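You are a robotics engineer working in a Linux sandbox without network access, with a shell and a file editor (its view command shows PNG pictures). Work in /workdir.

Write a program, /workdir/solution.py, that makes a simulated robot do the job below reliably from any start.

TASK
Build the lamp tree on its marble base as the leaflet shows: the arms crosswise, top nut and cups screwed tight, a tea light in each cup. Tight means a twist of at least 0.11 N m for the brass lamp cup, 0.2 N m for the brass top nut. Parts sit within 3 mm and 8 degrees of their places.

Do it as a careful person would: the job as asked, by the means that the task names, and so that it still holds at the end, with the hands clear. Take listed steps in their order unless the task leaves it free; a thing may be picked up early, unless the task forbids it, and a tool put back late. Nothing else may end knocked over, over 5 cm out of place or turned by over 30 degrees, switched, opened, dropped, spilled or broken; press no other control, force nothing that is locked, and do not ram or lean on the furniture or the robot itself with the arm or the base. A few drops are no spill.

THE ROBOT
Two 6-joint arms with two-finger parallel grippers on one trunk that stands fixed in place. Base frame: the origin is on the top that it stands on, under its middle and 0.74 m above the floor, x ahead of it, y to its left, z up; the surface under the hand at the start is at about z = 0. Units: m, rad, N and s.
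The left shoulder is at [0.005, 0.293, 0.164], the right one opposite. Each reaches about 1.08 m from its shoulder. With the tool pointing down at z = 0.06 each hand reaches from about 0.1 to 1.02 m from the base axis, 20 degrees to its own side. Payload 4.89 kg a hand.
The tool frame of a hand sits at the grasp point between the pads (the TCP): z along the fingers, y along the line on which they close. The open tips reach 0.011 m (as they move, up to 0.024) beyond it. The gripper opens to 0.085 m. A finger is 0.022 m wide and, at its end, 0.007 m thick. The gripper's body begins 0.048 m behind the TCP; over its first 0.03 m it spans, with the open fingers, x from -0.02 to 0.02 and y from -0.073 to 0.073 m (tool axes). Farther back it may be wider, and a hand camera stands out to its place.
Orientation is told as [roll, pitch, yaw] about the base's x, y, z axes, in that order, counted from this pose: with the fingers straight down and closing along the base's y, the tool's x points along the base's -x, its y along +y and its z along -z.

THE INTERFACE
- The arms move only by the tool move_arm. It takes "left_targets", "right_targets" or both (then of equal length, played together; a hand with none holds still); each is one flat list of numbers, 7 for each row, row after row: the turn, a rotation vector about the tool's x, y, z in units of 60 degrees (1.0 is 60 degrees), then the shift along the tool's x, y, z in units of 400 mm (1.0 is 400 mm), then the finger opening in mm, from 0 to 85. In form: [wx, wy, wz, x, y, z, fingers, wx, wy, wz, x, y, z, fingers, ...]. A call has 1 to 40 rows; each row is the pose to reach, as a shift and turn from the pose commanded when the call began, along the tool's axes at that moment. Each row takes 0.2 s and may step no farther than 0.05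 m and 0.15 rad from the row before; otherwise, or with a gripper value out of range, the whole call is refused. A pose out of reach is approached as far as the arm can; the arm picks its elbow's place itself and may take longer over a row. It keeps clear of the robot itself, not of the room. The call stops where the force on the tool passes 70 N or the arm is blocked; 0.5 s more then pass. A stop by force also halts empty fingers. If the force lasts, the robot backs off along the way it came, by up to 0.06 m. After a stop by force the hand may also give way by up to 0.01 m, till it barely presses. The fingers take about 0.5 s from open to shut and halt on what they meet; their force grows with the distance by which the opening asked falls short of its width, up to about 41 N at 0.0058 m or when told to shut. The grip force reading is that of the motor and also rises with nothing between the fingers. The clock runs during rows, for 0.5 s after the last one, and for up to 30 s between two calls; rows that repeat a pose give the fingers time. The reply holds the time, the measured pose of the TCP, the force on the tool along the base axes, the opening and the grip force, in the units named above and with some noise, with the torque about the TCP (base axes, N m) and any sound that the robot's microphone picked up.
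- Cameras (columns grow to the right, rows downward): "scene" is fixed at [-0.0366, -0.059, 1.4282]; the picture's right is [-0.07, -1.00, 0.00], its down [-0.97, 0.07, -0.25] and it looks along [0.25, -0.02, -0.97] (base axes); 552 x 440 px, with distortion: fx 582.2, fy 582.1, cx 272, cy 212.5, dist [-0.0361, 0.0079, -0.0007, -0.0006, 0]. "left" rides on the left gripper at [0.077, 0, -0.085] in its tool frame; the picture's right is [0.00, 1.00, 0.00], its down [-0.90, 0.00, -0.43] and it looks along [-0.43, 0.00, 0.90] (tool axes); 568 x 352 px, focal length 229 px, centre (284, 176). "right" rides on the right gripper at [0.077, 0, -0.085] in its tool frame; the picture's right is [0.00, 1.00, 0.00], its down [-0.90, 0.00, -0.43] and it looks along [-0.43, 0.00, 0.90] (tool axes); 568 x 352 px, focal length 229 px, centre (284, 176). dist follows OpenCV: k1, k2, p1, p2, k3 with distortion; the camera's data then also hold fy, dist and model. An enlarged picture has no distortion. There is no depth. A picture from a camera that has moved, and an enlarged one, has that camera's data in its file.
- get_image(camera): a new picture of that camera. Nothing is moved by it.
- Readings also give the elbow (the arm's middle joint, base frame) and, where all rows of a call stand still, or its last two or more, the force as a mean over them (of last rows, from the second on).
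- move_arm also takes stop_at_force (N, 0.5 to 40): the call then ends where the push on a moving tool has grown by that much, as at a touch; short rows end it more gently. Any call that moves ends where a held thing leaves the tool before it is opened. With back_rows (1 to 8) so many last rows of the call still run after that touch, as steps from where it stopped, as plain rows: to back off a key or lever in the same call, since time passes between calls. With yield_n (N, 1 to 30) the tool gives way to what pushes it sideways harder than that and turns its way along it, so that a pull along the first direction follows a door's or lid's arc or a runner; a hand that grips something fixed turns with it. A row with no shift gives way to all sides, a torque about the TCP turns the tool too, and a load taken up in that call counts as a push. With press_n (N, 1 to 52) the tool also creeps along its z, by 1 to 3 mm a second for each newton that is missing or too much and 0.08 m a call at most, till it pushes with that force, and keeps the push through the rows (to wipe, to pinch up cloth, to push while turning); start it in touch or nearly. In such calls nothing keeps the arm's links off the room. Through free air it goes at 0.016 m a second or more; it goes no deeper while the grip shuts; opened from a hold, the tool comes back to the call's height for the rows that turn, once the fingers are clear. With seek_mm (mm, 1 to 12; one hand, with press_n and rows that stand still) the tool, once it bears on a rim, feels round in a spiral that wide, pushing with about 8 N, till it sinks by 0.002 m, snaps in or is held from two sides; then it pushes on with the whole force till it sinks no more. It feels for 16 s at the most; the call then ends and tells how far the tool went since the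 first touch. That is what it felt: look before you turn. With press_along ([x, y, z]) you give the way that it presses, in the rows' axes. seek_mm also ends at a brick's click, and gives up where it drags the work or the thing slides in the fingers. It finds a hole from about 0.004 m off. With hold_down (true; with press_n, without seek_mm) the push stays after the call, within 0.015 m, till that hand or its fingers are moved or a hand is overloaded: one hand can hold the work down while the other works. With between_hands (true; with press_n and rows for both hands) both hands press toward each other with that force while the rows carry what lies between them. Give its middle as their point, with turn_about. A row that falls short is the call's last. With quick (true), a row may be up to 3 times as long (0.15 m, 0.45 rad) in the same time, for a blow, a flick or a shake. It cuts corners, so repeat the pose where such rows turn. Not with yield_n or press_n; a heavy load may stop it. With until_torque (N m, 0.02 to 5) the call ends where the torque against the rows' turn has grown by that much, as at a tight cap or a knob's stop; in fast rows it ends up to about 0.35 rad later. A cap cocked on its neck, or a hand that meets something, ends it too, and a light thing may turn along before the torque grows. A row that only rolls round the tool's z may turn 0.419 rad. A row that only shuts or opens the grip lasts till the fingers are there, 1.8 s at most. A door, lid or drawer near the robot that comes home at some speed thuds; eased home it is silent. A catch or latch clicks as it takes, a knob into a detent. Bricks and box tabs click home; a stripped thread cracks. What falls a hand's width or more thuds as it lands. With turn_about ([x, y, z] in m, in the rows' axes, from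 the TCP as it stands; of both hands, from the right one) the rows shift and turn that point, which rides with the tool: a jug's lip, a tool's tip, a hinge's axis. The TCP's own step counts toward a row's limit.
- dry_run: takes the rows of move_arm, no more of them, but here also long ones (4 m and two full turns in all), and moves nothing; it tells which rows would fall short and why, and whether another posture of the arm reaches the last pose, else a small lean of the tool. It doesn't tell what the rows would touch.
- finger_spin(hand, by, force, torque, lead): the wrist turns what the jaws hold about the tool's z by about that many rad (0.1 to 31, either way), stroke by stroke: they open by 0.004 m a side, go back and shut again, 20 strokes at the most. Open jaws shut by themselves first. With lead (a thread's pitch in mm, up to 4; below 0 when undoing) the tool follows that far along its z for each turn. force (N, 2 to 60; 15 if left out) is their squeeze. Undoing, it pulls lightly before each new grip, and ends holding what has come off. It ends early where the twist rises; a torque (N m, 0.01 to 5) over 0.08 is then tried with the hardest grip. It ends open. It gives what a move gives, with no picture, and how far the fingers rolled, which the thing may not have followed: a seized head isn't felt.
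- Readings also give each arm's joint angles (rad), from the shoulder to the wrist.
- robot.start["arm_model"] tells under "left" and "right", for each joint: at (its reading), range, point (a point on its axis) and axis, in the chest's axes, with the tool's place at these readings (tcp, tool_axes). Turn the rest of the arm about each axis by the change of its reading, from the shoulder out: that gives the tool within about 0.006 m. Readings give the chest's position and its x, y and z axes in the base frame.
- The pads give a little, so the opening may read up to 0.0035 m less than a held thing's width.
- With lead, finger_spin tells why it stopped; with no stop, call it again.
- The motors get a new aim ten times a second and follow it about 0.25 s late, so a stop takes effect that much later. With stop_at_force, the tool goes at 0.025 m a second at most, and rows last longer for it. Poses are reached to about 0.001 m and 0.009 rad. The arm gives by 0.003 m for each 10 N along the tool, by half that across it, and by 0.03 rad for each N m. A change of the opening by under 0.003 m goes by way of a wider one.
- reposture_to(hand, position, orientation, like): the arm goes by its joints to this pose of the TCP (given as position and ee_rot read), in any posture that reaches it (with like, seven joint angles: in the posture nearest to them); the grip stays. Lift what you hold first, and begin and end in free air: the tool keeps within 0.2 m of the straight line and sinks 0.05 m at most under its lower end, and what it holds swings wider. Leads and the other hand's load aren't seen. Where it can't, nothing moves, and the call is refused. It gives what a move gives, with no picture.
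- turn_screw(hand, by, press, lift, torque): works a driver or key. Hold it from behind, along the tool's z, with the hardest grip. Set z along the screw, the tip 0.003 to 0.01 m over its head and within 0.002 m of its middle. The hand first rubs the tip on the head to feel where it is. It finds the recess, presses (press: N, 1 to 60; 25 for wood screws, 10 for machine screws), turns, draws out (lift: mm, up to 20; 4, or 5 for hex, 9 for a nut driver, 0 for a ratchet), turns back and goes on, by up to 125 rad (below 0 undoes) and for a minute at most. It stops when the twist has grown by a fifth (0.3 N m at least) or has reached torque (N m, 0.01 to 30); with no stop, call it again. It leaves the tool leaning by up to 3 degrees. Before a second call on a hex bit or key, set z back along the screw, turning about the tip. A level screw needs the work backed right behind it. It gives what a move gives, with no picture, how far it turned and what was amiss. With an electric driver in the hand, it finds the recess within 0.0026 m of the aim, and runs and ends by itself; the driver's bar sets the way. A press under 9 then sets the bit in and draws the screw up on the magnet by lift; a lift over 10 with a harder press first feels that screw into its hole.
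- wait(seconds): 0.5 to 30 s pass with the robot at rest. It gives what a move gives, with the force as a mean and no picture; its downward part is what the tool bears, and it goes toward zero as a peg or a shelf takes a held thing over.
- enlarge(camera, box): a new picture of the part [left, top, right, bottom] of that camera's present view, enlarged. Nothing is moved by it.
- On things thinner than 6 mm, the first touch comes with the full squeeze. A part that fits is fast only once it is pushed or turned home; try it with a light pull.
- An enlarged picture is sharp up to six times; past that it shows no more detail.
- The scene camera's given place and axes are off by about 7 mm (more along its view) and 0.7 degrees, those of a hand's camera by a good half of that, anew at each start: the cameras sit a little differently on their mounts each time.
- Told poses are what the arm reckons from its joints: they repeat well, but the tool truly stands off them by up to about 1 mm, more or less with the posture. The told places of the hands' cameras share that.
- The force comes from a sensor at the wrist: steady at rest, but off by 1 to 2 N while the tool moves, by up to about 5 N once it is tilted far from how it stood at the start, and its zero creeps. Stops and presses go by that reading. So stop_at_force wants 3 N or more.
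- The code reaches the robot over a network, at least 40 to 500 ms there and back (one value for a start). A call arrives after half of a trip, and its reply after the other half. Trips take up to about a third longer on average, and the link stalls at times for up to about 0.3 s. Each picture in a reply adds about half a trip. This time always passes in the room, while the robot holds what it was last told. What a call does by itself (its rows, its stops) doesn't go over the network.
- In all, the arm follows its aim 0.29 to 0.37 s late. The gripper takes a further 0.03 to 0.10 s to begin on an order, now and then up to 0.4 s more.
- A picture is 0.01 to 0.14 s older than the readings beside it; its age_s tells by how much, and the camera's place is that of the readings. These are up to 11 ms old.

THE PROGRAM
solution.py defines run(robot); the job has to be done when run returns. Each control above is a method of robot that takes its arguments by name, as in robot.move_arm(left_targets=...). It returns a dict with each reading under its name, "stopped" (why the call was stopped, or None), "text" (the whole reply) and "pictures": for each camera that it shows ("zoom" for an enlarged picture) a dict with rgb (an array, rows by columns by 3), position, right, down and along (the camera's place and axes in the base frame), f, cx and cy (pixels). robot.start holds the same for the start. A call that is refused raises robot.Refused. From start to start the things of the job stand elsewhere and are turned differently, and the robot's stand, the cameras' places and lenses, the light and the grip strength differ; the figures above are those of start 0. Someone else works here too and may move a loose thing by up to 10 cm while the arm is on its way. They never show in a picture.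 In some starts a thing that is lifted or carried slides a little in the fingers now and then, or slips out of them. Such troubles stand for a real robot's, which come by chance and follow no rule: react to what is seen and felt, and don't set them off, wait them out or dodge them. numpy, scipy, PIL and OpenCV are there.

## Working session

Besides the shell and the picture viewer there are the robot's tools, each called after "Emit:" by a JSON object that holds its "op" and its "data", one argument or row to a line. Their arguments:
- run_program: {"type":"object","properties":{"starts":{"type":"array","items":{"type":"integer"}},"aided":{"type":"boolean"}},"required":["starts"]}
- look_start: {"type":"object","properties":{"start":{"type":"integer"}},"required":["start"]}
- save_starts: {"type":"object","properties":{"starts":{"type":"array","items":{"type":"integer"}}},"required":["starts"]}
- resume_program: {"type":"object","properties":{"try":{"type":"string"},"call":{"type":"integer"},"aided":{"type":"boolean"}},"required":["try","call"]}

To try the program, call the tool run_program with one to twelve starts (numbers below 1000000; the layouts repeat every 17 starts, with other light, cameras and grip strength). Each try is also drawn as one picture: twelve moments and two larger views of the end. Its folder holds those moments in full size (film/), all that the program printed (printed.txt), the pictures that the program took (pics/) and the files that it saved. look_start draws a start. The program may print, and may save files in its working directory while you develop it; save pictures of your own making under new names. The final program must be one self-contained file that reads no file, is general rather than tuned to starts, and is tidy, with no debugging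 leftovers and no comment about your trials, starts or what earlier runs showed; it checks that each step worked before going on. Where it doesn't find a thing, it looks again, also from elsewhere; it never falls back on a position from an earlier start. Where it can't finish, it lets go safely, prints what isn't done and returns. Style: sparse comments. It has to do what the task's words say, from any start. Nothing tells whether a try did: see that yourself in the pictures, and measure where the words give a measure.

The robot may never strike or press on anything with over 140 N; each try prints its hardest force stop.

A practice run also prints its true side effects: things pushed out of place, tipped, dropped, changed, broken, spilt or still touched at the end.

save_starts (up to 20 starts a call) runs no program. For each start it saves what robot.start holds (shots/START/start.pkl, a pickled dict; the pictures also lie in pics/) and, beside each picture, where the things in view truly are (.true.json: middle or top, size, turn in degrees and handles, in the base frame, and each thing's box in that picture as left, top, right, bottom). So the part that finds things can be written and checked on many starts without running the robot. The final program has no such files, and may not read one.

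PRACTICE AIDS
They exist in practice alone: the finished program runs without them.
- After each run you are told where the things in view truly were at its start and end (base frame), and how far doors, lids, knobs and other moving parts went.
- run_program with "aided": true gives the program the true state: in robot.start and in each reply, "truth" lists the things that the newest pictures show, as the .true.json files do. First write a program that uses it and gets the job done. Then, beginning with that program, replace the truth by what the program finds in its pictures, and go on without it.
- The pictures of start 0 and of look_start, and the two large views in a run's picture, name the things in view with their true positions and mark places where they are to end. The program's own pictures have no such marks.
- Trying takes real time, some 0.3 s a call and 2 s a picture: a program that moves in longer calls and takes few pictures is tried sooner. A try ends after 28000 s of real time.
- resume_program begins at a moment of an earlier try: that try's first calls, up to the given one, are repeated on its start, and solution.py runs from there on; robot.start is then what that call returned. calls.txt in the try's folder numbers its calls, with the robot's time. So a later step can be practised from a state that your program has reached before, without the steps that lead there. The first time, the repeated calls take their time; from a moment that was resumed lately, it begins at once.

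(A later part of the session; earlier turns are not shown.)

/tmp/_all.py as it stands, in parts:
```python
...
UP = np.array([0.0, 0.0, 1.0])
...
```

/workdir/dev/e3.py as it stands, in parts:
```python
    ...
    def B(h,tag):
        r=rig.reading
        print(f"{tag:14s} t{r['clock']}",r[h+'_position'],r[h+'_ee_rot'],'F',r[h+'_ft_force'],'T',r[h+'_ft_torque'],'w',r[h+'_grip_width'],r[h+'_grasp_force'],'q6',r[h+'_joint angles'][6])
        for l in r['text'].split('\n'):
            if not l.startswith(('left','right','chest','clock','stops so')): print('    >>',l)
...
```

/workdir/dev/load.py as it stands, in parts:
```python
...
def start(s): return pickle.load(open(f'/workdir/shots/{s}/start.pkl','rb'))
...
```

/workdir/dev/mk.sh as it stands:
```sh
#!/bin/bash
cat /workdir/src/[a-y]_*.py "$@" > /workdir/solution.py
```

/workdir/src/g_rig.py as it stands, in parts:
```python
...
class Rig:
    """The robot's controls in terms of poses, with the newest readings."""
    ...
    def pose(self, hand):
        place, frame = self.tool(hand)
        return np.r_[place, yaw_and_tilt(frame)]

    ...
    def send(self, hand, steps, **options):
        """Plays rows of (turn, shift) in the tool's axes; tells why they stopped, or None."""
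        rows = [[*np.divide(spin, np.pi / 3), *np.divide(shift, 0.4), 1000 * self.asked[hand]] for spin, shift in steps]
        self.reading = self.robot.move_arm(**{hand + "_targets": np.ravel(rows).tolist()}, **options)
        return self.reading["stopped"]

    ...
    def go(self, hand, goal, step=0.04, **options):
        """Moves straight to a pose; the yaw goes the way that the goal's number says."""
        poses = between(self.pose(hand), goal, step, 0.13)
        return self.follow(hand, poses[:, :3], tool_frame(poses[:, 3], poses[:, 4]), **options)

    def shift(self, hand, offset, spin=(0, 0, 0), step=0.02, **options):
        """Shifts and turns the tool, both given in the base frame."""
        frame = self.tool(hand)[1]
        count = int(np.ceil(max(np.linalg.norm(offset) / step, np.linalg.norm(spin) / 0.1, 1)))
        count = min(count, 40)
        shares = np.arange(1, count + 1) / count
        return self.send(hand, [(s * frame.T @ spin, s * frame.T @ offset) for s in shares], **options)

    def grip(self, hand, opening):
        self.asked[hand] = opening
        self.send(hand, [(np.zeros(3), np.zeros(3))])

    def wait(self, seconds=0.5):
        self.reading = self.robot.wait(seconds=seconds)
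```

```bash
cd /workdir; cut -c1-330 runs/005_start0/printed.txt
```

```text
parked         t3.0 [0.3604, -0.2905, 0.5502] [0.0, 0.0, 0.0] F [-0.2, -0.2, 0.2] T [0.02, -0.05, 0.0] w 0.0851 0.0 q6 -0.016
red bead pick -1.5 0.02
down           t10.2 [0.4555, -0.1238, 0.0274] [-0.003, 0.953, -1.503] F [1.7, -0.2, -0.6] T [0.21, 0.15, 0.27] w 0.0623 0.0 q6 -0.375
shut           t12.2 [0.4554, -0.1239, 0.0276] [-0.003, 0.951, -1.504] F [1.8, 0.2, -0.7] T [0.2, 0.15, 0.28] w 0.0412 40.4 q6 -0.375
lifted         t13.6 [0.4555, -0.124, 0.088] [-0.003, 0.949, -1.503] F [2.0, 0.1, -1.2] T [0.24, 0.17, 0.3] w 0.0412 40.2 q6 -0.375
   place 0.0 0.009588528898358345
over           t19.2 [0.2522, 0.0418, 0.2215] [0.007, 0.946, 0.002] F [1.0, 0.0, -0.4] T [0.07, 0.11, -0.09] w 0.0412 40.1 q6 0.326
    truth [('red bead', [0.241, 0.041, 0.215], 8.0, 4)]
touch          t22.2 [0.2514, 0.0408, 0.1816] [0.005, 0.946, 0.0] F [0.4, -0.8, -0.3] T [0.06, 0.17, -0.1] w 0.0412 40.4 q6 0.328
    >> stopped in row 10 (left hand): the force on the tool changed by as much as was asked; the commanded pose now lies on the row's line, as far along as the tool got
   foot z 0.15345643674750564
    truth [('red bead', [0.24, 0.041, 0.175], 8.0, 3)]
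open           t23.6 [0.2515, 0.0409, 0.1816] [0.005, 0.946, 0.0] F [0.8, -0.1, -0.3] T [0.08, 0.14, -0.1] w 0.0545 0.0 q6 0.326
    >> heard: thud
up             t26.0 [0.2518, 0.0417, 0.3417] [0.005, 0.944, 0.002] F [0.4, 0.1, -0.6] T [0.06, 0.13, -0.09] w 0.0545 0.0 q6 0.326
    truth [('red bead', [0.24, 0.041, 0.052], 17.0, 0)]
long arm pick -1.6755160819145565 0.01963928702175617
down           t33.6 [0.4699, 0.3105, 0.0256] [0.004, 0.0, -1.67] F [-0.2, 0.1, 0.5] T [-0.03, -0.05, -0.01] w 0.0504 0.2 q6 -1.731
shut           t35.6 [0.4699, 0.3104, 0.0259] [0.004, 0.0, -1.67] F [-0.4, -0.5, 0.7] T [0.15, -0.05, 0.01] w 0.0299 41.1 q6 -1.731
lifted         t37.0 [0.4704, 0.3106, 0.086] [0.005, 0.002, -1.67] F [-0.1, 0.0, -0.7] T [0.02, -0.02, -0.02] w 0.0299 40.2 q6 -1.731
   place 0.15707963267948966 -0.004352327555418013
over           t43.2 [0.1961, 0.0331, 0.2199] [0.003, 0.0, 0.155] F [-0.3, 0.2, -0.2] T [-0.03, -0.03, -0.01] w 0.0299 40.2 q6 1.056
    truth [('long lamp arm', [0.239, 0.04, 0.206], 9.0, 0)]
touch          t49.6 [0.1961, 0.0335, 0.0975] [0.002, -0.007, 0.155] F [-0.9, 0.1, 1.4] T [0.0, -0.14, 0.01] w 0.0299 40.7 q6 1.058
    >> stopped in row 26 (left hand): the force on the tool changed by as much as was asked; the commanded pose now lies on the row's line, as far along as the tool got
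   foot z 0.0713
    truth [('long lamp arm', [0.24, 0.04, 0.084], 9.0, 1)]
open           t51.0 [0.1961, 0.0335, 0.0975] [0.002, -0.007, 0.155] F [-0.5, -0.1, 0.6] T [0.01, -0.1, 0.0] w 0.0421 0.0 q6 1.058
up             t53.0 [0.1961, 0.0343, 0.2177] [0.002, -0.007, 0.155] F [-0.6, -0.1, -0.5] T [-0.01, -0.1, -0.04] w 0.0421 0.1 q6 1.058
    truth [('long lamp arm', [0.24, 0.04, 0.084], 9.0, 0)]
green bead pick -0.5 0.02
down           t60.4 [0.413, 0.0721, 0.0348] [0.005, 0.695, -0.505] F [0.8, -0.2, 0.1] T [0.11, 0.1, 0.02] w 0.0559 0.1 q6 0.002
shut           t62.4 [0.413, 0.0721, 0.035] [0.005, 0.693, -0.505] F [0.7, -0.2, 0.2] T [0.11, 0.1, 0.0] w 0.0352 40.3 q6 0.002
lifted         t63.8 [0.4124, 0.0726, 0.0953] [0.005, 0.688, -0.504] F [0.6, -0.1, -0.2] T [0.11, 0.08, -0.01] w 0.0352 40.7 q6 0.002
   place 0.25 0.014716767248511314
over           t68.4 [0.2461, 0.0419, 0.2279] [0.003, 0.682, 0.255] F [0.0, 0.3, 0.2] T [0.01, -0.02, -0.06] w 0.0352 40.7 q6 0.639
    truth [('green bead', [0.239, 0.04, 0.221], -179.0, 0)]
touch          t73.9 [0.2463, 0.0425, 0.1268] [0.002, 0.682, 0.255] F [0.9, 0.1, -0.4] T [0.03, 0.04, -0.12] w 0.0352 40.7 q6 0.637
    >> stopped in row 23 (left hand): the force on the tool changed by as much as was asked; the commanded pose now lies on the row's line, as far along as the tool got
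   foot z 0.09158753985002893
    truth [('green bead', [0.239, 0.041, 0.119], -179.0, 0)]
open           t75.3 [0.2464, 0.0425, 0.1268] [0.004, 0.684, 0.255] F [0.1, -0.1, -0.2] T [0.03, 0.05, -0.12] w 0.0483 0.0 q6 0.637
up             t77.1 [0.2459, 0.0422, 0.2271] [0.002, 0.682, 0.255] F [0.3, -0.5, -0.2] T [0.08, 0.06, -0.15] w 0.0483 0.0 q6 0.639
    truth [('green bead', [0.239, 0.041, 0.115], -177.0, 0)]
short arm pick 0.13962634015954636 0.01963928702175617
down           t84.4 [0.3303, 0.2245, 0.0261] [-0.002, 0.005, 0.141] F [-0.5, -0.2, 0.6] T [0.02, -0.08, 0.0] w 0.0504 0.0 q6 0.351
shut           t86.5 [0.3303, 0.2245, 0.0262] [-0.004, 0.004, 0.141] F [-0.5, 0.0, 0.5] T [0.0, -0.08, 0.01] w 0.0299 40.6 q6 0.351
lifted         t87.9 [0.3299, 0.2247, 0.0863] [-0.004, 0.004, 0.141] F [-0.4, -0.2, -0.6] T [0.04, -0.09, -0.02] w 0.0299 41.0 q6 0.351
   place 4.869468613064179 0.010087687996029854
over           t93.5 [0.2406, 0.0415, 0.2194] [0.002, 0.004, -1.419] F [-0.2, -0.2, 0.0] T [0.03, -0.03, -0.03] w 0.0299 40.2 q6 -0.616
    truth [('short lamp arm', [0.24, 0.042, 0.205], -81.0, 0)]
touch          t97.0 [0.2405, 0.0406, 0.1681] [0.002, 0.002, -1.419] F [0.0, -0.3, 1.8] T [0.0, -0.02, 0.0] w 0.0299 41.2 q6 -0.616
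    >> stopped in row 12 (left hand): the force on the tool changed by as much as was asked; the commanded pose now lies on the row's line, as far along as the tool got
   foot z 0.1419
    truth [('short lamp arm', [0.24, 0.041, 0.154], -81.0, 0)]
open           t98.4 [0.2407, 0.0416, 0.1682] [0.002, 0.002, -1.419] F [-0.3, -0.2, 0.4] T [0.03, -0.07, -0.01] w 0.0423 0.1 q6 -0.618
up             t99.8 [0.2401, 0.041, 0.2183] [0.002, 0.0, -1.419] F [-0.1, -0.3, -0.2] T [0.04, -0.03, -0.02] w 0.0423 0.0 q6 -0.616
    truth [('short lamp arm', [0.24, 0.041, 0.154], -81.0, 0)]
top nut pick 0.0 0.019916730810701846
down           t107.9 [0.4929, 0.0665, 0.0268] [-0.007, 0.007, 0.002] F [-0.5, 0.0, 0.3] T [-0.02, -0.08, 0.0] w 0.0471 0.0 q6 0.44
shut           t110.0 [0.4929, 0.0666, 0.027] [-0.007, 0.007, 0.002] F [-0.1, -0.2, 0.9] T [0.0, -0.03, 0.02] w 0.0269 40.7 q6 0.44
lifted         t111.4 [0.4925, 0.0666, 0.0872] [-0.007, 0.007, 0.002] F [-0.6, -0.2, -1.4] T [0.01, -0.08, -0.03] w 0.0269 41.1 q6 0.44
   place 0.0 -0.004083273458480835
over           t115.8 [0.2397, 0.041, 0.2204] [0.002, 0.0, 0.003] F [-0.5, 0.3, -1.3] T [-0.02, -0.06, -0.01] w 0.0265 41.0 q6 0.806
    truth [('brass top nut', [0.24, 0.041, 0.216], -31.0, 1)]
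touch          t118.3 [0.2399, 0.0411, 0.1915] [0.002, 0.002, 0.003] F [-0.2, 0.0, 1.1] T [0.07, 0.04, -0.01] w 0.0265 40.8 q6 0.806
    >> stopped in row 8 (left hand): the force on the tool changed by as much as was asked; the commanded pose now lies on the row's line, as far along as the tool got
   foot z 0.1645
    truth [('brass top nut', [0.24, 0.041, 0.187], -31.0, 0)]
seek           t124.8 [0.2397, 0.0407, 0.1916] [0.005, -0.005, 0.014] F [-0.4, 4.0, -0.1] T [-0.13, -0.06, 0.01] w 0.0265 40.5 q6 0.822
    >> the left tool went since the first touch: [-0.0001, -0.0003, 0.0]
    >> stopped in row 5 (left hand): it sank and bears again, or is held from two sides; the commanded pose is now the measured one
    truth [('brass top nut', [0.24, 0.041, 0.187], -31.0, 0)]
spin           t190.6 [0.2403, 0.0409, 0.1887] [0.002, 0.003, 2.812] F [-0.4, 0.5, 0.2] T [-0.06, -0.05, -0.02] w 0.0407 0.1 q6 -2.67
    >> fingers rolled: 19.199
    >> strokes: 7
    truth [('brass top nut', [0.24, 0.041, 0.184], -52.0, 0)]
spin           t253.5 [0.2401, 0.041, 0.1864] [0.002, 0.002, 2.812] F [-0.6, -0.4, 0.1] T [0.07, -0.1, -0.01] w 0.0407 0.2 q6 -2.67
    >> fingers rolled: 15.708
    >> strokes: 6
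    truth [('brass top nut', [0.24, 0.041, 0.18], 127.0, 0)]
spin           t278.1 [0.2403, 0.0413, 0.1856] [0.003, -0.004, -2.381] F [-0.5, -0.1, 0.4] T [0.01, -0.07, 0.0] w 0.0407 0.1 q6 -1.581
    >> fingers rolled: 2.234
    >> strokes: 3
    >> stopped: the twist at the wrist rose to the torque asked for
    truth [('brass top nut', [0.24, 0.041, 0.18], -50.0, 0)]
open           t280.0 [0.2403, 0.0413, 0.1856] [0.003, -0.004, -2.381] F [-0.6, -0.3, 0.2] T [0.04, -0.08, -0.02] w 0.0389 0.0 q6 -1.581
up             t281.4 [0.2403, 0.0414, 0.2461] [0.005, -0.004, -2.381] F [-0.5, 0.1, 0.0] T [-0.01, -0.08, -0.03] w 0.0389 0.1 q6 -1.581
    truth [('brass top nut', [0.24, 0.041, 0.18], -50.0, 0)]
cup pick 0.0 0.02
down           t294.4 [0.404, -0.0265, 0.0301] [0.0, 0.0, 0.0] F [-0.2, -0.1, 0.5] T [0.01, -0.04, 0.02] w 0.066 0.1 q6 0.592
shut           t296.4 [0.404, -0.0264, 0.0305] [0.002, 0.0, 0.0] F [0.1, 0.0, 0.3] T [0.01, -0.01, 0.01] w 0.0453 40.3 q6 0.592
lifted         t297.8 [0.4039, -0.0265, 0.0907] [0.002, 0.0, 0.0] F [-0.3, -0.2, -1.3] T [0.03, -0.05, 0.0] w 0.0453 41.0 q6 0.592
   place -2.5 0.0030725472688674926
over           t307.7 [0.3389, 0.0569, 0.168] [0.0, 0.0, -2.503] F [0.1, 0.1, -1.0] T [-0.01, 0.01, 0.0] w 0.0453 40.6 q6 -2.983
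    truth [('brass lamp cup', [0.408, -0.399, 0.012], 79.0, 0), ('brass lamp cup', [0.273, -0.2, 0.012], 55.0, 0), ('brass lamp cup', [0.297, -0.286, 0.012], 93.0, 0), ('brass lamp cup', [0.339, 0.057, 0.149], 2.0, 0)]
touch          t311.0 [0.3388, 0.0565, 0.1206] [0.002, -0.002, -2.503] F [-0.7, 0.1, 1.0] T [-0.05, -0.08, 0.01] w 0.0453 40.8 q6 -2.983
    >> stopped in row 12 (right hand): the force on the tool changed by as much as was asked; the commanded pose now lies on the row's line, as far along as the tool got
   foot z 0.0906
    truth [('brass lamp cup', [0.408, -0.399, 0.012], 79.0, 0), ('brass lamp cup', [0.273, -0.2, 0.012], 55.0, 0), ('brass lamp cup', [0.297, -0.286, 0.012], 93.0, 0), ('brass lamp cup', [0.339, 0.056, 0.102], 2.0, 0)]
seek           t318.9 [0.3413, 0.056, 0.1205] [0.002, 0.0, -2.499] F [1.7, 3.9, -0.5] T [0.0, -0.01, -0.02] w 0.0453 41.1 q6 -2.99
    >> the right tool went since the first touch: [0.0025, -0.0004, 0.0]
    >> stopped in row 5 (right hand): it sank and bears again, or is held from two sides; the commanded pose is now the measured one
    truth [('brass lamp cup', [0.408, -0.399, 0.012], 79.0, 0), ('brass lamp cup', [0.273, -0.2, 0.012], 55.0, 0), ('brass lamp cup', [0.297, -0.286, 0.012], 93.0, 0), ('brass lamp cup', [0.341, 0.056, 0.102], 2.0, 0)]
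spin           t393.8 [0.3404, 0.0531, 0.1181] [-0.012, 0.007, 1.564] F [0.1, 0.2, 0.2] T [-0.03, 0.03, -0.01] w 0.0672 0.1 q6 -0.768
    >> fingers rolled: 18.71
    >> strokes: 8
    >> stopped: the twist at the wrist rose to the torque asked for
    truth [('brass lamp cup', [0.408, -0.399, 0.012], 79.0, 0), ('brass lamp cup', [0.273, -0.2, 0.012], 55.0, 0), ('brass lamp cup', [0.297, -0.286, 0.012], 93.0, 0), ('brass lamp cup', [0.341, 0.051, 0.099], 6.0, 0)]
open           t395.3 [0.3404, 0.0531, 0.1181] [-0.012, 0.007, 1.564] F [0.2, -0.2, 0.5] T [0.03, 0.04, -0.01] w 0.0584 0.0 q6 -0.768
up             t397.1 [0.3401, 0.0528, 0.2183] [-0.012, 0.005, 1.564] F [0.2, 0.0, 0.0] T [0.0, 0.03, -0.01] w 0.0584 0.0 q6 -0.768
    truth [('brass lamp cup', [0.408, -0.399, 0.012], 79.0, 0), ('brass lamp cup', [0.273, -0.2, 0.012], 55.0, 0), ('brass lamp cup', [0.297, -0.286, 0.012], 93.0, 0), ('brass lamp cup', [0.341, 0.051, 0.099], 6.0, 0)]
tea light pick 1.25 0.02
down           t403.8 [0.2913, -0.1104, 0.0324] [0.001, 0.0, 1.248] F [0.4, 0.0, 0.3] T [0.0, 0.06, 0.01] w 0.0584 0.2 q6 -0.674
shut           t405.9 [0.2913, -0.1104, 0.0328] [0.0, 0.0, 1.248] F [0.0, -0.3, 0.5] T [0.04, 0.0, 0.0] w 0.038 40.4 q6 -0.674
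lifted         t407.3 [0.2912, -0.1105, 0.0933] [0.0, 0.0, 1.248] F [0.3, 0.0, -0.1] T [-0.01, 0.06, -0.01] w 0.038 40.9 q6 -0.674
   place -0.25 0.008250013467669487
over           t413.9 [0.3387, 0.0569, 0.1651] [-0.002, -0.002, -0.255] F [0.3, -0.1, 0.3] T [0.01, 0.04, 0.0] w 0.038 41.1 q6 1.054
    truth [('tea light', [0.325, -0.443, 0.009], -79.0, 0), ('tea light', [0.339, 0.057, 0.141], 100.0, 0), ('tea light', [0.531, -0.337, 0.009], 42.0, 0), ('tea light', [0.413, -0.194, 0.009], 24.0, 0)]
touch          t416.1 [0.3393, 0.0569, 0.143] [-0.002, -0.002, -0.255] F [0.4, 0.1, 1.8] T [0.06, -0.04, 0.01] w 0.038 40.7 q6 1.052
    >> stopped in row 7 (right hand): the force on the tool changed by as much as was asked; the commanded pose now lies on the row's line, as far along as the tool got
   foot z 0.10999999999999999
    truth [('tea light', [0.325, -0.443, 0.009], -79.0, 0), ('tea light', [0.339, 0.057, 0.119], 100.0, 0), ('tea light', [0.531, -0.337, 0.009], 42.0, 0), ('tea light', [0.413, -0.194, 0.009], 24.0, 0)]
open           t417.5 [0.3393, 0.0569, 0.143] [-0.002, -0.002, -0.255] F [0.1, -0.2, 0.2] T [0.03, 0.03, 0.01] w 0.0504 0.1 q6 1.052
up             t419.4 [0.339, 0.0565, 0.243] [-0.002, -0.002, -0.255] F [-0.3, -0.3, 0.0] T [0.04, -0.05, -0.01] w 0.0504 0.0 q6 1.052
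    truth [('tea light', [0.325, -0.443, 0.009], -79.0, 0), ('tea light', [0.342, 0.051, 0.109], 98.0, 0), ('tea light', [0.531, -0.337, 0.009], 42.0, 0), ('tea light', [0.413, -0.194, 0.009], 24.0, 0)]
```

```bash
cd /workdir; grep -n -E " (118.3|124.8|311.0|253.5) s" runs/005_start0/calls.txt; cd dev; cat > xh.py <<'EOF'

import pickle
class Fake:
    def __init__(s,robot):
        s._r=robot; s.start=dict(robot.start); s.Refused=robot.Refused
        rg=[[-2.96706, 2.96706], [-1.65806, 1.95477], [0.0, 0.0], [0.03491, 2.86234], [-1.15192, 4.76475], [-2.96706, 2.96706], [-3.05433, 3.05433]]
        s.start.setdefault('arm_model',{h:dict(point=[[0.06,y,0]],range=rg) for h,y in (('left',0.42),('right',-0.42))})
        if 'left_position' not in s.start: s.start.update(robot.wait(seconds=0.5))
    def __getattr__(s,k): return getattr(s._r,k)
def brief(rig,h,tag):
    r=rig.reading
    print(f"{tag:8s} t{r['clock']}",r[h+'_position'],r[h+'_ee_rot'],'F',r[h+'_ft_force'],'T',r[h+'_ft_torque'],'w',r[h+'_grip_width'],r[h+'_grasp_force'],'q6',r[h+'_joint angles'][6])
    for l in r['text'].split('\n'):
        if not l.startswith(('left','right','chest','clock','stops so')): print('    >>',l[:110])
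EOF
cat > e4.py <<'EOF'
def run(robot):
    print(list(robot.start))
    robot=Fake(robot); rig=Rig(robot); h='left'; B=lambda t:brief(rig,h,t)
    def truth():
        r=robot.get_image(camera=h); print('    truth',[(t['name'][:9],t['centre'],t['yaw'],t['tilt']) for t in r['truth'] if 'nut' in t['name'] or 'base' in t['name']])
    def roll(a,lead=0.00125,step=0.4,**kw):
        n=int(np.ceil(abs(a)/step)); return rig.send(h,[([0,0,a*i/n],[0,0,lead*a*i/n/2/np.pi]) for i in range(1,n+1)],**kw)
    rig.asked[h]=0
    rig.shift(h,-UP*0.0008); B('press')
    roll(3.5); B('roll'); truth()
    for k in range(9):
        rig.grip(h,0.035); 
        if k<2: B('open')
        roll(-5.4,0)
        if k<2: B('back')
        rig.grip(h,0.0255); B('shut')
        s=roll(5.4,until_torque=0.08); B('roll')
        if s: break
    truth()
    rig.grip(h,0.035); B('open'); roll(-(3.0-0)*0+ -0.001,0)
    q=rig.reading[h+'_joint angles'][6]
    if q<-1: roll(-1.5,0)
    rig.wait(1); B('zero'); rig.wait(1); B('zero')
    rig.grip(h,0); B('shut')
    for k in range(14):
        roll(0.04); rig.wait(1); B('step')
        if k%3==2: truth()
    truth()
    rig.grip(h,0.035); B('open'); rig.wait(1); B('zero'); truth(); rig.grip(h,0)
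    for k in range(10):
        roll(-0.03); rig.wait(1); B('undo')
    truth()
EOF
./mk.sh xh.py e4.py
```

```text
81:81 118.3 s move_arm
83:83 124.8 s move_arm
87:87 253.5 s finger_spin
108:108 311.0 s move_arm
```

Emit:
{"op": "resume_program", "data": {
  "try": "005_start0",
  "call": 81,
  "aided": true
}}

```text
start 0: the program ran to its end; ended at 271 s after 95 calls; force stops 0; side effects: lamp finial is still touched; picture: runs/006_start0/film.png
truly, at the start (base frame, m): marble lamp base middle [0.24, 0.041, 0.084], turned 9.0 degrees; red bead middle [0.455, -0.113, 0.02], turned -78.0 degrees; long lamp arm middle [0.466, 0.266, 0.012], turned -96.0 degrees; tea light middle [0.325, -0.443, 0.009], turned -79.0 degrees; tea light middle [0.291, -0.11, 0.009], turned -174.0 degrees; green bead middle [0.407, 0.076, 0.028], turned 136.0 degrees; short lamp arm middle [0.33, 0.224, 0.012], turned 8.0 degrees; tea light middle [0.531, -0.337, 0.009], turned 42.0 degrees; tea light middle [0.413, -0.194, 0.009], turned 24.0 degrees; brass lamp cup middle [0.408, -0.399, 0.012], turned 79.0 degrees; brass lamp cup middle [0.273, -0.2, 0.012], turned 55.0 degrees; brass lamp cup middle [0.297, -0.286, 0.012], turned 93.0 degrees; brass lamp cup middle [0.404, -0.026, 0.012], turned 145.0 degrees; brass top nut middle [0.493, 0.067, 0.023], turned -28.0 degrees; lamp tree leaflet middle [0.635, 0.0, 0.133], turned -90.0 degrees
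truly, at the end (base frame, m): marble lamp base middle [0.24, 0.041, 0.084], turned 9.0 degrees; red bead middle [0.24, 0.041, 0.052], turned 18.0 degrees; long lamp arm middle [0.24, 0.041, 0.083], turned 10.0 degrees; tea light middle [0.325, -0.443, 0.009], turned -79.0 degrees; tea light middle [0.291, -0.11, 0.009], turned -174.0 degrees; green bead middle [0.239, 0.041, 0.114], turned -176.0 degrees; short lamp arm middle [0.24, 0.041, 0.153], turned -80.0 degrees; tea light middle [0.531, -0.337, 0.009], turned 42.0 degrees; tea light middle [0.413, -0.194, 0.009], turned 24.0 degrees; brass lamp cup middle [0.408, -0.399, 0.012], turned 79.0 degrees; brass lamp cup middle [0.273, -0.2, 0.012], turned 55.0 degrees; brass lamp cup middle [0.297, -0.286, 0.012], turned 93.0 degrees; brass lamp cup middle [0.404, -0.026, 0.012], turned 145.0 degrees; brass top nut middle [0.24, 0.041, 0.18], turned -44.0 degrees; lamp tree leaflet middle [0.635, 0.0, 0.133], turned -90.0 degrees
0.12] w 0.0269 40.5 q6 0.07
step     t231.6 [0.2408, 0.0404, 0.1825] [0.002, -0.005, -0.773] F [-0.6, 0.7, 0.7] T [-0.09, 0.0, 0.35] w 0.0269 40.9 q6 0.03
step     t234.2 [0.2408, 0.0403, 0.1825] [0.002, -0.005, -0.812] F [-0.4, -1.1, 0.2] T [-0.04, 0.03, 0.05] w 0.0269 41.2 q6 -0.009
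    truth [('marble la', [0.24, 0.041, 0.084], 9.0, 0), ('brass top', [0.24, 0.041, 0.18], -53.0, 0)]
step     t237.1 [0.2407, 0.0403, 0.1824] [0.001, -0.005, -0.852] F [0.0, -0.8, 0.2] T [-0.1, 0.19, 0.15] w 0.0269 41.1 q6 -0.049
step     t239.7 [0.2407, 0.0403, 0.1823] [0.003, -0.007, -0.892] F [-0.1, 0.0, 0.4] T [-0.23, 0.21, 0.18] w 0.0269 40.8 q6 -0.089
    truth [('marble la', [0.24, 0.041, 0.084], 9.0, 0), ('brass top', [0.24, 0.041, 0.18], -53.0, 0)]
open     t241.1 [0.2407, 0.0414, 0.1833] [0.002, -0.007, -0.892] F [-0.8, 0.3, -0.3] T [-0.04, -0.11, -0.01] w 0.0347 0.0 q6 -0.091
zero     t242.8 [0.2407, 0.0414, 0.1833] [0.002, -0.007, -0.892] F [-0.6, 0.2, -0.4] T [-0.02, -0.09, -0.01] w 0.0347 0.1 q6 -0.091
    truth [('marble la', [0.24, 0.041, 0.084], 9.0, 0), ('brass top', [0.24, 0.041, 0.18], -53.0, 0)]
undo     t246.8 [0.24, 0.0412, 0.1835] [0.002, -0.007, -0.867] F [-1.5, 0.0, 2.9] T [0.12, -0.33, -0.08] w 0.0269 41.1 q6 -0.065
undo     t249.4 [0.2401, 0.0412, 0.1834] [0.002, -0.007, -0.838] F [-0.3, 1.4, 4.2] T [-0.1, 0.19, 0.16] w 0.0269 40.8 q6 -0.035
undo     t252.1 [0.24, 0.0412, 0.1833] [0.0, -0.005, -0.806] F [-0.6, 1.8, 1.3] T [-0.16, 0.12, 0.23] w 0.0269 40.4 q6 -0.003
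undo     t254.7 [0.24, 0.0412, 0.1833] [0.0, -0.005, -0.778] F [-0.6, -1.3, 0.0] T [0.1, -0.18, -0.22] w 0.0269 41.0 q6 0.024
undo     t257.4 [0.24, 0.0413, 0.1832] [-0.002, -0.005, -0.747] F [-0.7, 0.5, 0.3] T [0.13, -0.25, 0.0] w 0.0269 41.1 q6 0.054
undo     t260.0 [0.24, 0.0413, 0.1832] [-0.002, -0.005, -0.715] F [-0.9, 0.5, 0.7] T [0.14, -0.29, 0.04] w 0.0269 40.8 q6 0.086
undo     t262.6 [0.24, 0.0413, 0.1832] [-0.002, -0.005, -0.686] F [-0.5, -1.0, 0.4] T [0.07, -0.11, -0.19] w 0.0265 40.4 q6 0.115
undo     t265.3 [0.24, 0.0413, 0.1831] [-0.002, -0.006, -0.658] F [-0.8, 0.9, 0.9] T [-0.04, -0.09, 0.14] w 0.0265 40.7 q6 0.143
undo     t267.9 [0.24, 0.0413, 0.1831] [-0.002, -0.005, -0.625] F [-1.1, -0.8, 0.0] T [0.26, -0.3, -0.11] w 0.0265 40.5 q6 0.176
undo     t270.6 [0.2399, 0.0413, 0.1831] [-0.002, -0.006, -0.599] F [-0.2, 0.8, 0.5] T [-0.19, 0.15, 0.13] w 0.0265 40.4 q6 0.204
    truth [('marble la', [0.24, 0.041, 0.084], 9.0, 0), ('brass top', [0.24, 0.041, 0.18], -44.0, 0)]
```

```bash
cd /workdir; cut -c1-200 runs/006*/printed.txt
```

```text
['stopped', 'text', 'clock', 'left_position', 'left_ee_rot', 'left_ft_force', 'left_ft_torque', 'left_grip_width', 'left_grasp_force', 'left_joint angles', 'left_elbow', 'right_position', 'right_ee_ro
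press    t119.3 [0.24, 0.041, 0.1916] [0.0, 0.0, 0.003] F [0.0, 0.0, 0.4] T [0.03, 0.02, -0.03] w 0.0265 41.0 q6 0.805
roll     t121.9 [0.2404, 0.0409, 0.1909] [0.0, 0.002, 2.784] F [-0.2, -0.5, 0.2] T [0.03, -0.03, 0.03] w 0.0265 40.9 q6 -2.697
    truth [('marble la', [0.24, 0.041, 0.084], 9.0, 0), ('brass top', [0.24, 0.041, 0.187], 128.0, 0)]
open     t123.3 [0.2405, 0.041, 0.1897] [0.0, 0.002, 2.785] F [-0.5, -0.1, 0.3] T [0.01, -0.07, 0.0] w 0.0347 0.0 q6 -2.697
back     t126.9 [0.2408, 0.0409, 0.1902] [0.002, -0.002, 1.906] F [0.0, 0.0, 0.2] T [-0.02, 0.01, 0.0] w 0.0347 0.1 q6 2.707
shut     t129.0 [0.2404, 0.0407, 0.1902] [0.002, -0.002, 1.904] F [-0.6, -0.2, 0.6] T [0.02, -0.06, -0.01] w 0.0269 8.2 q6 2.707
roll     t132.9 [0.2405, 0.0407, 0.1891] [0.002, 0.004, 2.787] F [-0.3, -0.5, 0.0] T [0.02, -0.07, 0.04] w 0.0269 7.8 q6 -2.695
open     t134.1 [0.2405, 0.0407, 0.1891] [0.002, 0.004, 2.787] F [-0.4, -0.1, 0.1] T [0.01, -0.06, 0.0] w 0.0347 0.1 q6 -2.695
back     t137.7 [0.2406, 0.0408, 0.1887] [-0.001, 0.0, 1.904] F [-0.5, 0.2, 0.0] T [-0.03, -0.07, -0.02] w 0.0347 0.0 q6 2.705
shut     t139.7 [0.2403, 0.0407, 0.1888] [0.0, 0.002, 1.903] F [-0.7, 0.1, -0.2] T [-0.02, -0.1, 0.0] w 0.0269 8.2 q6 2.705
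roll     t144.1 [0.2405, 0.041, 0.1876] [0.0, 0.002, 2.785] F [-0.2, 0.0, 0.3] T [-0.02, -0.04, 0.01] w 0.0269 8.5 q6 -2.697
shut     t150.9 [0.2405, 0.0409, 0.1881] [-0.002, -0.002, 1.902] F [-0.3, 0.1, 0.3] T [-0.01, -0.04, -0.04] w 0.0269 4.6 q6 2.705
roll     t155.3 [0.2406, 0.0409, 0.1871] [0.0, 0.0, 2.782] F [-0.4, -0.1, 0.2] T [-0.02, -0.07, 0.02] w 0.0265 4.0 q6 -2.7
shut     t161.3 [0.2404, 0.041, 0.1866] [0.002, 0.0, 1.903] F [-0.8, 0.0, 0.5] T [0.0, -0.02, -0.01] w 0.0269 4.4 q6 2.704
roll     t165.7 [0.2403, 0.041, 0.1856] [0.002, 0.0, 2.782] F [-0.3, 0.2, 0.7] T [0.01, -0.06, 0.02] w 0.0269 5.3 q6 -2.7
shut     t172.3 [0.2404, 0.0409, 0.1853] [-0.001, -0.003, 1.899] F [-0.2, 0.0, 0.3] T [0.0, -0.03, -0.02] w 0.0269 8.2 q6 2.704
roll     t175.9 [0.2405, 0.0409, 0.1842] [-0.002, -0.004, 2.784] F [-0.5, 0.7, 1.1] T [-0.02, -0.06, 0.01] w 0.0269 8.6 q6 -2.697
shut     t182.7 [0.2404, 0.0411, 0.1846] [0.002, -0.004, 1.899] F [-0.5, -0.3, 0.5] T [0.03, -0.06, -0.02] w 0.0269 4.3 q6 2.7
roll     t186.7 [0.2401, 0.0411, 0.1835] [0.002, -0.004, 2.786] F [-0.1, 0.6, 0.1] T [-0.06, -0.04, 0.03] w 0.0269 4.9 q6 -2.698
shut     t192.7 [0.2401, 0.0411, 0.1832] [-0.002, -0.001, 1.9] F [-1.1, -0.1, 0.3] T [-0.01, -0.07, 0.01] w 0.0265 3.4 q6 2.704
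roll     t194.8 [0.2407, 0.0407, 0.1828] [-0.001, -0.003, -0.345] F [-0.2, 0.2, 0.5] T [0.03, -0.08, -0.11] w 0.0269 7.0 q6 0.456
    >> stopped in row 7 (left hand): the torque grew by the amount asked; the commanded pose is now the measured one
    truth [('marble la', [0.24, 0.041, 0.084], 9.0, 0), ('brass top', [0.24, 0.041, 0.18], -34.0, 0)]
open     t196.2 [0.2407, 0.0407, 0.1827] [-0.004, -0.004, -0.338] F [-0.4, -0.2, 0.3] T [0.03, -0.05, -0.01] w 0.0357 0.1 q6 0.463
zero     t198.9 [0.2407, 0.0407, 0.1827] [-0.004, -0.004, -0.338] F [-0.3, 0.4, 0.6] T [-0.06, -0.05, -0.01] w 0.0357 0.1 q6 0.463
zero     t200.5 [0.2407, 0.0407, 0.1827] [-0.004, -0.004, -0.338] F [-0.3, 0.0, 0.1] T [-0.01, -0.05, -0.01] w 0.0357 0.0 q6 0.463
shut     t201.7 [0.2407, 0.0407, 0.1828] [-0.004, -0.004, -0.338] F [-0.4, -0.1, 0.5] T [-0.09, 0.02, 0.01] w 0.0269 41.3 q6 0.463
step     t204.3 [0.2407, 0.0407, 0.1828] [-0.002, -0.005, -0.377] F [-0.7, -1.0, 0.5] T [0.1, -0.13, -0.06] w 0.0269 41.2 q6 0.426
step     t207.0 [0.2407, 0.0407, 0.1828] [-0.002, -0.005, -0.414] F [-0.5, -0.4, 0.3] T [0.2, -0.18, -0.06] w 0.0265 40.4 q6 0.387
step     t209.6 [0.2407, 0.0407, 0.1828] [0.0, -0.005, -0.453] F [-0.2, -1.4, 0.4] T [0.08, -0.06, -0.08] w 0.0265 41.0 q6 0.349
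    truth [('marble la', [0.24, 0.041, 0.084], 9.0, 0), ('brass top', [0.24, 0.041, 0.18], -39.0, 0)]
step     t212.6 [0.2407, 0.0406, 0.1828] [0.0, -0.005, -0.497] F [-0.1, -0.3, 0.6] T [-0.24, 0.11, 0.04] w 0.0265 41.0 q6 0.305
step     t215.2 [0.2407, 0.0406, 0.1828] [0.002, -0.005, -0.53] F [0.1, -0.1, 0.1] T [-0.23, 0.12, 0.08] w 0.0265 40.5 q6 0.272
step     t217.9 [0.2407, 0.0406, 0.1827] [0.002, -0.005, -0.574] F [-0.3, -0.6, 0.0] T [-0.2, 0.1, 0.04] w 0.0265 41.1 q6 0.229
    truth [('marble la', [0.24, 0.041, 0.084], 9.0, 0), ('brass top', [0.24, 0.041, 0.18], -44.0, 0)]
step     t220.7 [0.2407, 0.0405, 0.1827] [0.002, -0.005, -0.616] F [-0.4, 0.3, 0.2] T [-0.23, 0.08, 0.17] w 0.0265 40.6 q6 0.187
step     t223.4 [0.2407, 0.0405, 0.1827] [0.002, -0.005, -0.651] F [-0.9, 1.2, 1.5] T [0.01, -0.12, 0.21] w 0.0265 40.8 q6 0.154
step     t226.0 [0.2407, 0.0404, 0.1826] [0.002, -0.005, -0.691] F [-0.3, 0.5, 0.7] T [-0.01, -0.07, 0.23] w 0.0269 40.9 q6 0.112
    truth [('marble la', [0.24, 0.041, 0.084], 9.0, 0), ('brass top', [0.24, 0.041, 0.18], -48.0, 0)]
step     t228.9 [0.2407, 0.0404, 0.1826] [0.002, -0.005, -0.733] F [0.1, -0.2, -0.4] T [-0.25, 0.2, 0.12] w 0.0269 40.5 q6 0.07
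step     t231.6 [0.2408, 0.0404, 0.1825] [0.002, -0.005, -0.773] F [-0.6, 0.7, 0.7] T [-0.09, 0.0, 0.35] w 0.0269 40.9 q6 0.03
step     t234.2 [0.2408, 0.0403, 0.1825] [0.002, -0.005, -0.812] F [-0.4, -1.1, 0.2] T [-0.04, 0.03, 0.05] w 0.0269 41.2 q6 -0.009
    truth [('marble la', [0.24, 0.041, 0.084], 9.0, 0), ('brass top', [0.24, 0.041, 0.18], -53.0, 0)]
step     t237.1 [0.2407, 0.0403, 0.1824] [0.001, -0.005, -0.852] F [0.0, -0.8, 0.2] T [-0.1, 0.19, 0.15] w 0.0269 41.1 q6 -0.049
step     t239.7 [0.2407, 0.0403, 0.1823] [0.003, -0.007, -0.892] F [-0.1, 0.0, 0.4] T [-0.23, 0.21, 0.18] w 0.0269 40.8 q6 -0.089
    truth [('marble la', [0.24, 0.041, 0.084], 9.0, 0), ('brass top', [0.24, 0.041, 0.18], -53.0, 0)]
open     t241.1 [0.2407, 0.0414, 0.1833] [0.002, -0.007, -0.892] F [-0.8, 0.3, -0.3] T [-0.04, -0.11, -0.01] w 0.0347 0.0 q6 -0.091
zero     t242.8 [0.2407, 0.0414, 0.1833] [0.002, -0.007, -0.892] F [-0.6, 0.2, -0.4] T [-0.02, -0.09, -0.01] w 0.0347 0.1 q6 -0.091
    truth [('marble la', [0.24, 0.041, 0.084], 9.0, 0), ('brass top', [0.24, 0.041, 0.18], -53.0, 0)]
undo     t246.8 [0.24, 0.0412, 0.1835] [0.002, -0.007, -0.867] F [-1.5, 0.0, 2.9] T [0.12, -0.33, -0.08] w 0.0269 41.1 q6 -0.065
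undo     t249.4 [0.2401, 0.0412, 0.1834] [0.002, -0.007, -0.838] F [-0.3, 1.4, 4.2] T [-0.1, 0.19, 0.16] w 0.0269 40.8 q6 -0.035
undo     t252.1 [0.24, 0.0412, 0.1833] [0.0, -0.005, -0.806] F [-0.6, 1.8, 1.3] T [-0.16, 0.12, 0.23] w 0.0269 40.4 q6 -0.003
undo     t254.7 [0.24, 0.0412, 0.1833] [0.0, -0.005, -0.778] F [-0.6, -1.3, 0.0] T [0.1, -0.18, -0.22] w 0.0269 41.0 q6 0.024
undo     t257.4 [0.24, 0.0413, 0.1832] [-0.002, -0.005, -0.747] F [-0.7, 0.5, 0.3] T [0.13, -0.25, 0.0] w 0.0269 41.1 q6 0.054
undo     t260.0 [0.24, 0.0413, 0.1832] [-0.002, -0.005, -0.715] F [-0.9, 0.5, 0.7] T [0.14, -0.29, 0.04] w 0.0269 40.8 q6 0.086
undo     t262.6 [0.24, 0.0413, 0.1832] [-0.002, -0.005, -0.686] F [-0.5, -1.0, 0.4] T [0.07, -0.11, -0.19] w 0.0265 40.4 q6 0.115
undo     t265.3 [0.24, 0.0413, 0.1831] [-0.002, -0.006, -0.658] F [-0.8, 0.9, 0.9] T [-0.04, -0.09, 0.14] w 0.0265 40.7 q6 0.143
undo     t267.9 [0.24, 0.0413, 0.1831] [-0.002, -0.005, -0.625] F [-1.1, -0.8, 0.0] T [0.26, -0.3, -0.11] w 0.0265 40.5 q6 0.176
undo     t270.6 [0.2399, 0.0413, 0.1831] [-0.002, -0.006, -0.599] F [-0.2, 0.8, 0.5] T [-0.19, 0.15, 0.13] w 0.0265 40.4 q6 0.204
    truth [('marble la', [0.24, 0.041, 0.084], 9.0, 0), ('brass top', [0.24, 0.041, 0.18], -44.0, 0)]
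```

```bash
cd /workdir/dev; cat > e5.py <<'EOF'
def run(robot):
    robot=Fake(robot); rig=Rig(robot); h='right'; B=lambda t:brief(rig,h,t)
    def truth(k):
        r=robot.get_image(camera=h); print('    truth',[(t['name'][:9],t['centre'],t['yaw'],t['tilt']) for t in r['truth'] if (k in t['name'] and t['centre'][2]>0.05) or 'base' in t['name']])
    def roll(a,lead=0.001,step=0.4,**kw):
        n=int(np.ceil(abs(a)/step)); return rig.send(h,[([0,0,a*i/n],[0,0,lead*a*i/n/2/np.pi]) for i in range(1,n+1)],**kw)
    def rundown(w,lead,q0,q1):
        for k in range(10):
            s=roll(q1-rig.reading[h+'_joint angles'][6],lead,until_torque=0.05); B('roll')
            rig.grip(h,w+0.008)
            roll(q0-rig.reading[h+'_joint angles'][6],0)
            if s: break
            rig.grip(h,w-0.0015)
    rig.asked[h]=0.0445
    rig.shift(h,-UP*0.0005); B('press')
    rundown(0.046,0.001,-2.9,0.0); truth('cup')
    for t in (0.09,0.13,0.17,0.22,0.3,0.4,0.55):
        rig.reading=robot.finger_spin(hand=h,by=1.0,force=20,torque=t,lead=1.0); B('spin%.2f'%t); truth('cup')
    rig.asked[h]=0.06; rig.shift(h,UP*0.14)
    p=rig.pose(h); rig.go(h,[0.2405,0.041,0.26,p[3],0]); rig.grip(h,0.04); rig.shift(h,-UP*(rig.pose(h)[2]-0.184)); B('at nut'); truth('nut')
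    for t in (0.2,0.3,0.4,0.6):
        rig.reading=robot.finger_spin(hand=h,by=1.0,force=20,torque=t,lead=1.25); B('spin%.2f'%t); truth('nut')
    print('.'*2500)
EOF
./mk.sh xh.py e5.py
```

```text
(no output)
```

Emit:
{"op": "resume_program", "data": {
  "try": "005_start0",
  "call": 108,
  "aided": true
}}

```text
start 0: the program ran to its end; ended at 516 s after 69 calls; force stops 0; side effects: none; picture: runs/007_start0/film.png
truly, at the start (base frame, m): marble lamp base middle [0.24, 0.041, 0.084], turned 9.0 degrees; red bead middle [0.455, -0.113, 0.02], turned -78.0 degrees; long lamp arm middle [0.466, 0.266, 0.012], turned -96.0 degrees; tea light middle [0.325, -0.443, 0.009], turned -79.0 degrees; tea light middle [0.291, -0.11, 0.009], turned -174.0 degrees; green bead middle [0.407, 0.076, 0.028], turned 136.0 degrees; short lamp arm middle [0.33, 0.224, 0.012], turned 8.0 degrees; tea light middle [0.531, -0.337, 0.009], turned 42.0 degrees; tea light middle [0.413, -0.194, 0.009], turned 24.0 degrees; brass lamp cup middle [0.408, -0.399, 0.012], turned 79.0 degrees; brass lamp cup middle [0.273, -0.2, 0.012], turned 55.0 degrees; brass lamp cup middle [0.297, -0.286, 0.012], turned 93.0 degrees; brass lamp cup middle [0.404, -0.026, 0.012], turned 145.0 degrees; brass top nut middle [0.493, 0.067, 0.023], turned -28.0 degrees; lamp tree leaflet middle [0.635, 0.0, 0.133], turned -90.0 degrees
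truly, at the end (base frame, m): marble lamp base middle [0.24, 0.041, 0.084], turned 9.0 degrees; red bead middle [0.24, 0.041, 0.052], turned 17.0 degrees; long lamp arm middle [0.24, 0.04, 0.083], turned 8.0 degrees; tea light middle [0.325, -0.443, 0.009], turned -79.0 degrees; tea light middle [0.291, -0.11, 0.009], turned -174.0 degrees; green bead middle [0.239, 0.041, 0.114], turned -179.0 degrees; short lamp arm middle [0.24, 0.041, 0.153], turned -83.0 degrees; tea light middle [0.531, -0.337, 0.009], turned 42.0 degrees; tea light middle [0.413, -0.194, 0.009], turned 24.0 degrees; brass lamp cup middle [0.408, -0.399, 0.012], turned 79.0 degrees; brass lamp cup middle [0.273, -0.2, 0.012], turned 55.0 degrees; brass lamp cup middle [0.297, -0.286, 0.012], turned 93.0 degrees; brass lamp cup middle [0.404, -0.025, 0.012], turned 151.0 degrees; brass top nut middle [0.24, 0.041, 0.18], turned -55.0 degrees; lamp tree leaflet middle [0.635, 0.0, 0.133], turned -90.0 degrees
........................................................................................................................................................................................................................................................................................................................................................................................................................................................................................................................................................................................................................................................................................................................................................................................................................................................................................................................................................................................................................................................................................................................................................................................................................................................................................................................................................................................................................................................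...........................................................................................................................................................................................................................................................................................................................................................................................................................................................................................................................................................................................................................................................................................................................................................................................................................................................................................................................................................................................................................................................................................................................................
```

```bash
cd /workdir; cut -c1-200 runs/007*/printed.txt
```

```text
press    t313.5 [0.3387, 0.0568, 0.1186] [0.002, 0.0, -2.496] F [0.0, 0.2, 0.2] T [-0.03, -0.02, 0.01] w 0.0449 0.1 q6 -2.99
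roll     t315.9 [0.3386, 0.0568, 0.1175] [-0.002, -0.002, 0.796] F [-0.1, 0.1, 0.3] T [-0.01, -0.02, 0.0] w 0.0449 0.1 q6 0.002
roll     t323.1 [0.3381, 0.0567, 0.117] [0.002, 0.0, 0.797] F [0.0, 0.4, 0.3] T [-0.06, -0.01, 0.01] w 0.0449 0.1 q6 0.0
roll     t330.7 [0.3381, 0.057, 0.1168] [0.0, 0.004, 0.796] F [-0.1, 0.1, 0.1] T [-0.02, -0.02, 0.0] w 0.0449 0.0 q6 0.002
roll     t338.4 [0.3381, 0.0565, 0.1164] [0.0, -0.002, 0.8] F [-0.4, 0.0, 0.3] T [0.0, -0.07, 0.0] w 0.0449 0.0 q6 -0.002
roll     t345.5 [0.3383, 0.0568, 0.1161] [0.0, 0.005, 0.794] F [0.0, -0.2, 0.5] T [0.03, 0.01, 0.0] w 0.0453 0.0 q6 0.003
roll     t353.2 [0.3384, 0.0567, 0.1153] [0.0, 0.005, 0.796] F [-0.1, 0.2, 0.2] T [0.0, -0.01, 0.01] w 0.0453 0.0 q6 0.002
roll     t360.4 [0.3383, 0.0565, 0.1148] [0.002, 0.003, 0.794] F [-0.2, 0.1, 0.2] T [-0.02, -0.02, -0.01] w 0.0453 0.1 q6 0.002
roll     t367.6 [0.3379, 0.0561, 0.1141] [0.0, 0.0, 0.792] F [0.0, -0.3, 0.1] T [0.05, 0.01, -0.01] w 0.0453 0.1 q6 0.005
roll     t374.8 [0.3381, 0.0563, 0.1139] [-0.002, 0.003, 0.797] F [0.0, 0.2, 0.2] T [-0.02, 0.0, 0.0] w 0.0453 0.0 q6 0.0
roll     t381.8 [0.3379, 0.0562, 0.1132] [0.003, 0.002, 0.796] F [0.2, 0.2, -0.1] T [-0.02, 0.02, 0.0] w 0.0453 0.1 q6 0.0
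    truth [('marble la', [0.24, 0.041, 0.084], 9.0, 0)]
spin0.09 t394.6 [0.338, 0.0561, 0.1131] [0.002, -0.002, 2.7] F [0.1, 0.2, 0.2] T [-0.04, 0.03, 0.0] w 0.0129 0.1 q6 -1.902
    >> fingers rolled: 0.995
    >> strokes: 1
    truth [('marble la', [0.24, 0.041, 0.084], 9.0, 0)]
spin0.13 t401.7 [0.3384, 0.0566, 0.1129] [0.005, -0.003, 1.695] F [0.2, 0.0, 0.5] T [0.0, 0.04, 0.01] w 0.0129 0.1 q6 -0.901
    >> fingers rolled: 0.995
    >> strokes: 1
    truth [('marble la', [0.24, 0.041, 0.084], 9.0, 0)]
spin0.17 t409.7 [0.3397, 0.0564, 0.1129] [0.0, 0.0, 0.696] F [-0.1, -0.4, 0.0] T [0.06, -0.02, -0.01] w 0.0129 0.0 q6 0.098
    >> fingers rolled: 0.995
    >> strokes: 1
    truth [('marble la', [0.24, 0.041, 0.084], 9.0, 0)]
spin0.22 t416.8 [0.3398, 0.0554, 0.1131] [0.004, 0.0, -0.3] F [-0.1, 0.1, 0.2] T [0.0, -0.01, -0.01] w 0.0129 0.2 q6 1.093
    >> fingers rolled: 0.995
    >> strokes: 1
    truth [('marble la', [0.24, 0.041, 0.084], 9.0, 0)]
spin0.30 t423.9 [0.3398, 0.0546, 0.1129] [-0.005, -0.002, -1.298] F [0.0, 0.2, 0.3] T [-0.02, 0.01, 0.0] w 0.0129 0.0 q6 2.091
    >> fingers rolled: 0.995
    >> strokes: 1
    truth [('marble la', [0.24, 0.041, 0.084], 9.0, 0)]
spin0.40 t437.1 [0.3402, 0.0538, 0.1125] [-0.004, -0.004, -1.231] F [-0.2, -0.2, -0.1] T [0.02, -0.02, 0.0] w 0.0129 0.0 q6 2.023
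    >> fingers rolled: 0.995
    >> strokes: 2
    truth [('marble la', [0.24, 0.041, 0.084], 9.0, 0)]
spin0.55 t451.3 [0.3397, 0.0546, 0.1128] [-0.007, -0.003, -1.171] F [-0.2, -0.1, 0.0] T [0.0, -0.04, -0.01] w 0.0129 0.1 q6 1.963
    >> fingers rolled: 0.995
    >> strokes: 2
    truth [('marble la', [0.24, 0.041, 0.084], 9.0, 0)]
at nut   t458.1 [0.2402, 0.0413, 0.184] [0.005, 0.0, -1.171] F [0.1, -0.2, 0.3] T [0.01, 0.02, 0.02] w 0.0405 0.0 q6 2.098
    truth [('marble la', [0.24, 0.041, 0.084], 9.0, 0), ('brass top', [0.24, 0.041, 0.18], -50.0, 0)]
spin0.20 t469.7 [0.2394, 0.0411, 0.1839] [0.002, 0.0, -1.187] F [-0.1, 0.0, 0.1] T [0.02, -0.02, 0.0] w 0.0412 0.1 q6 2.112
    >> fingers rolled: 0.0
    >> strokes: 2
    >> stopped: the twist at the wrist rose to the torque asked for
    truth [('marble la', [0.24, 0.041, 0.084], 9.0, 0), ('brass top', [0.24, 0.041, 0.18], -50.0, 0)]
spin0.30 t482.3 [0.2395, 0.0412, 0.1839] [0.0, 0.002, -1.199] F [-0.1, 0.3, 0.1] T [-0.04, 0.0, 0.0] w 0.0412 0.0 q6 2.124
    >> fingers rolled: 0.0
    >> strokes: 2
    >> stopped: the twist at the wrist rose to the torque asked for
    truth [('marble la', [0.24, 0.041, 0.084], 9.0, 0), ('brass top', [0.24, 0.041, 0.18], -50.0, 0)]
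spin0.40 t501.2 [0.2397, 0.0415, 0.184] [-0.002, 0.001, -1.522] F [-0.1, -0.1, 0.4] T [0.01, 0.0, -0.02] w 0.0407 0.0 q6 2.447
    >> fingers rolled: 0.279
    >> strokes: 2
    >> stopped: the twist at the wrist rose to the torque asked for
    truth [('marble la', [0.24, 0.041, 0.084], 9.0, 0), ('brass top', [0.24, 0.041, 0.18], -52.0, 0)]
spin0.60 t515.3 [0.2399, 0.0418, 0.1839] [0.0, 0.003, -1.56] F [-0.5, 0.1, 0.4] T [-0.01, -0.06, 0.0] w 0.0407 0.1 q6 2.485
    >> fingers rolled: 0.995
    >> strokes: 1
    truth [('marble la', [0.24, 0.041, 0.084], 9.0, 0), ('brass top', [0.24, 0.041, 0.18], -55.0, 0)]
........................................................................................................................................................................................................
```

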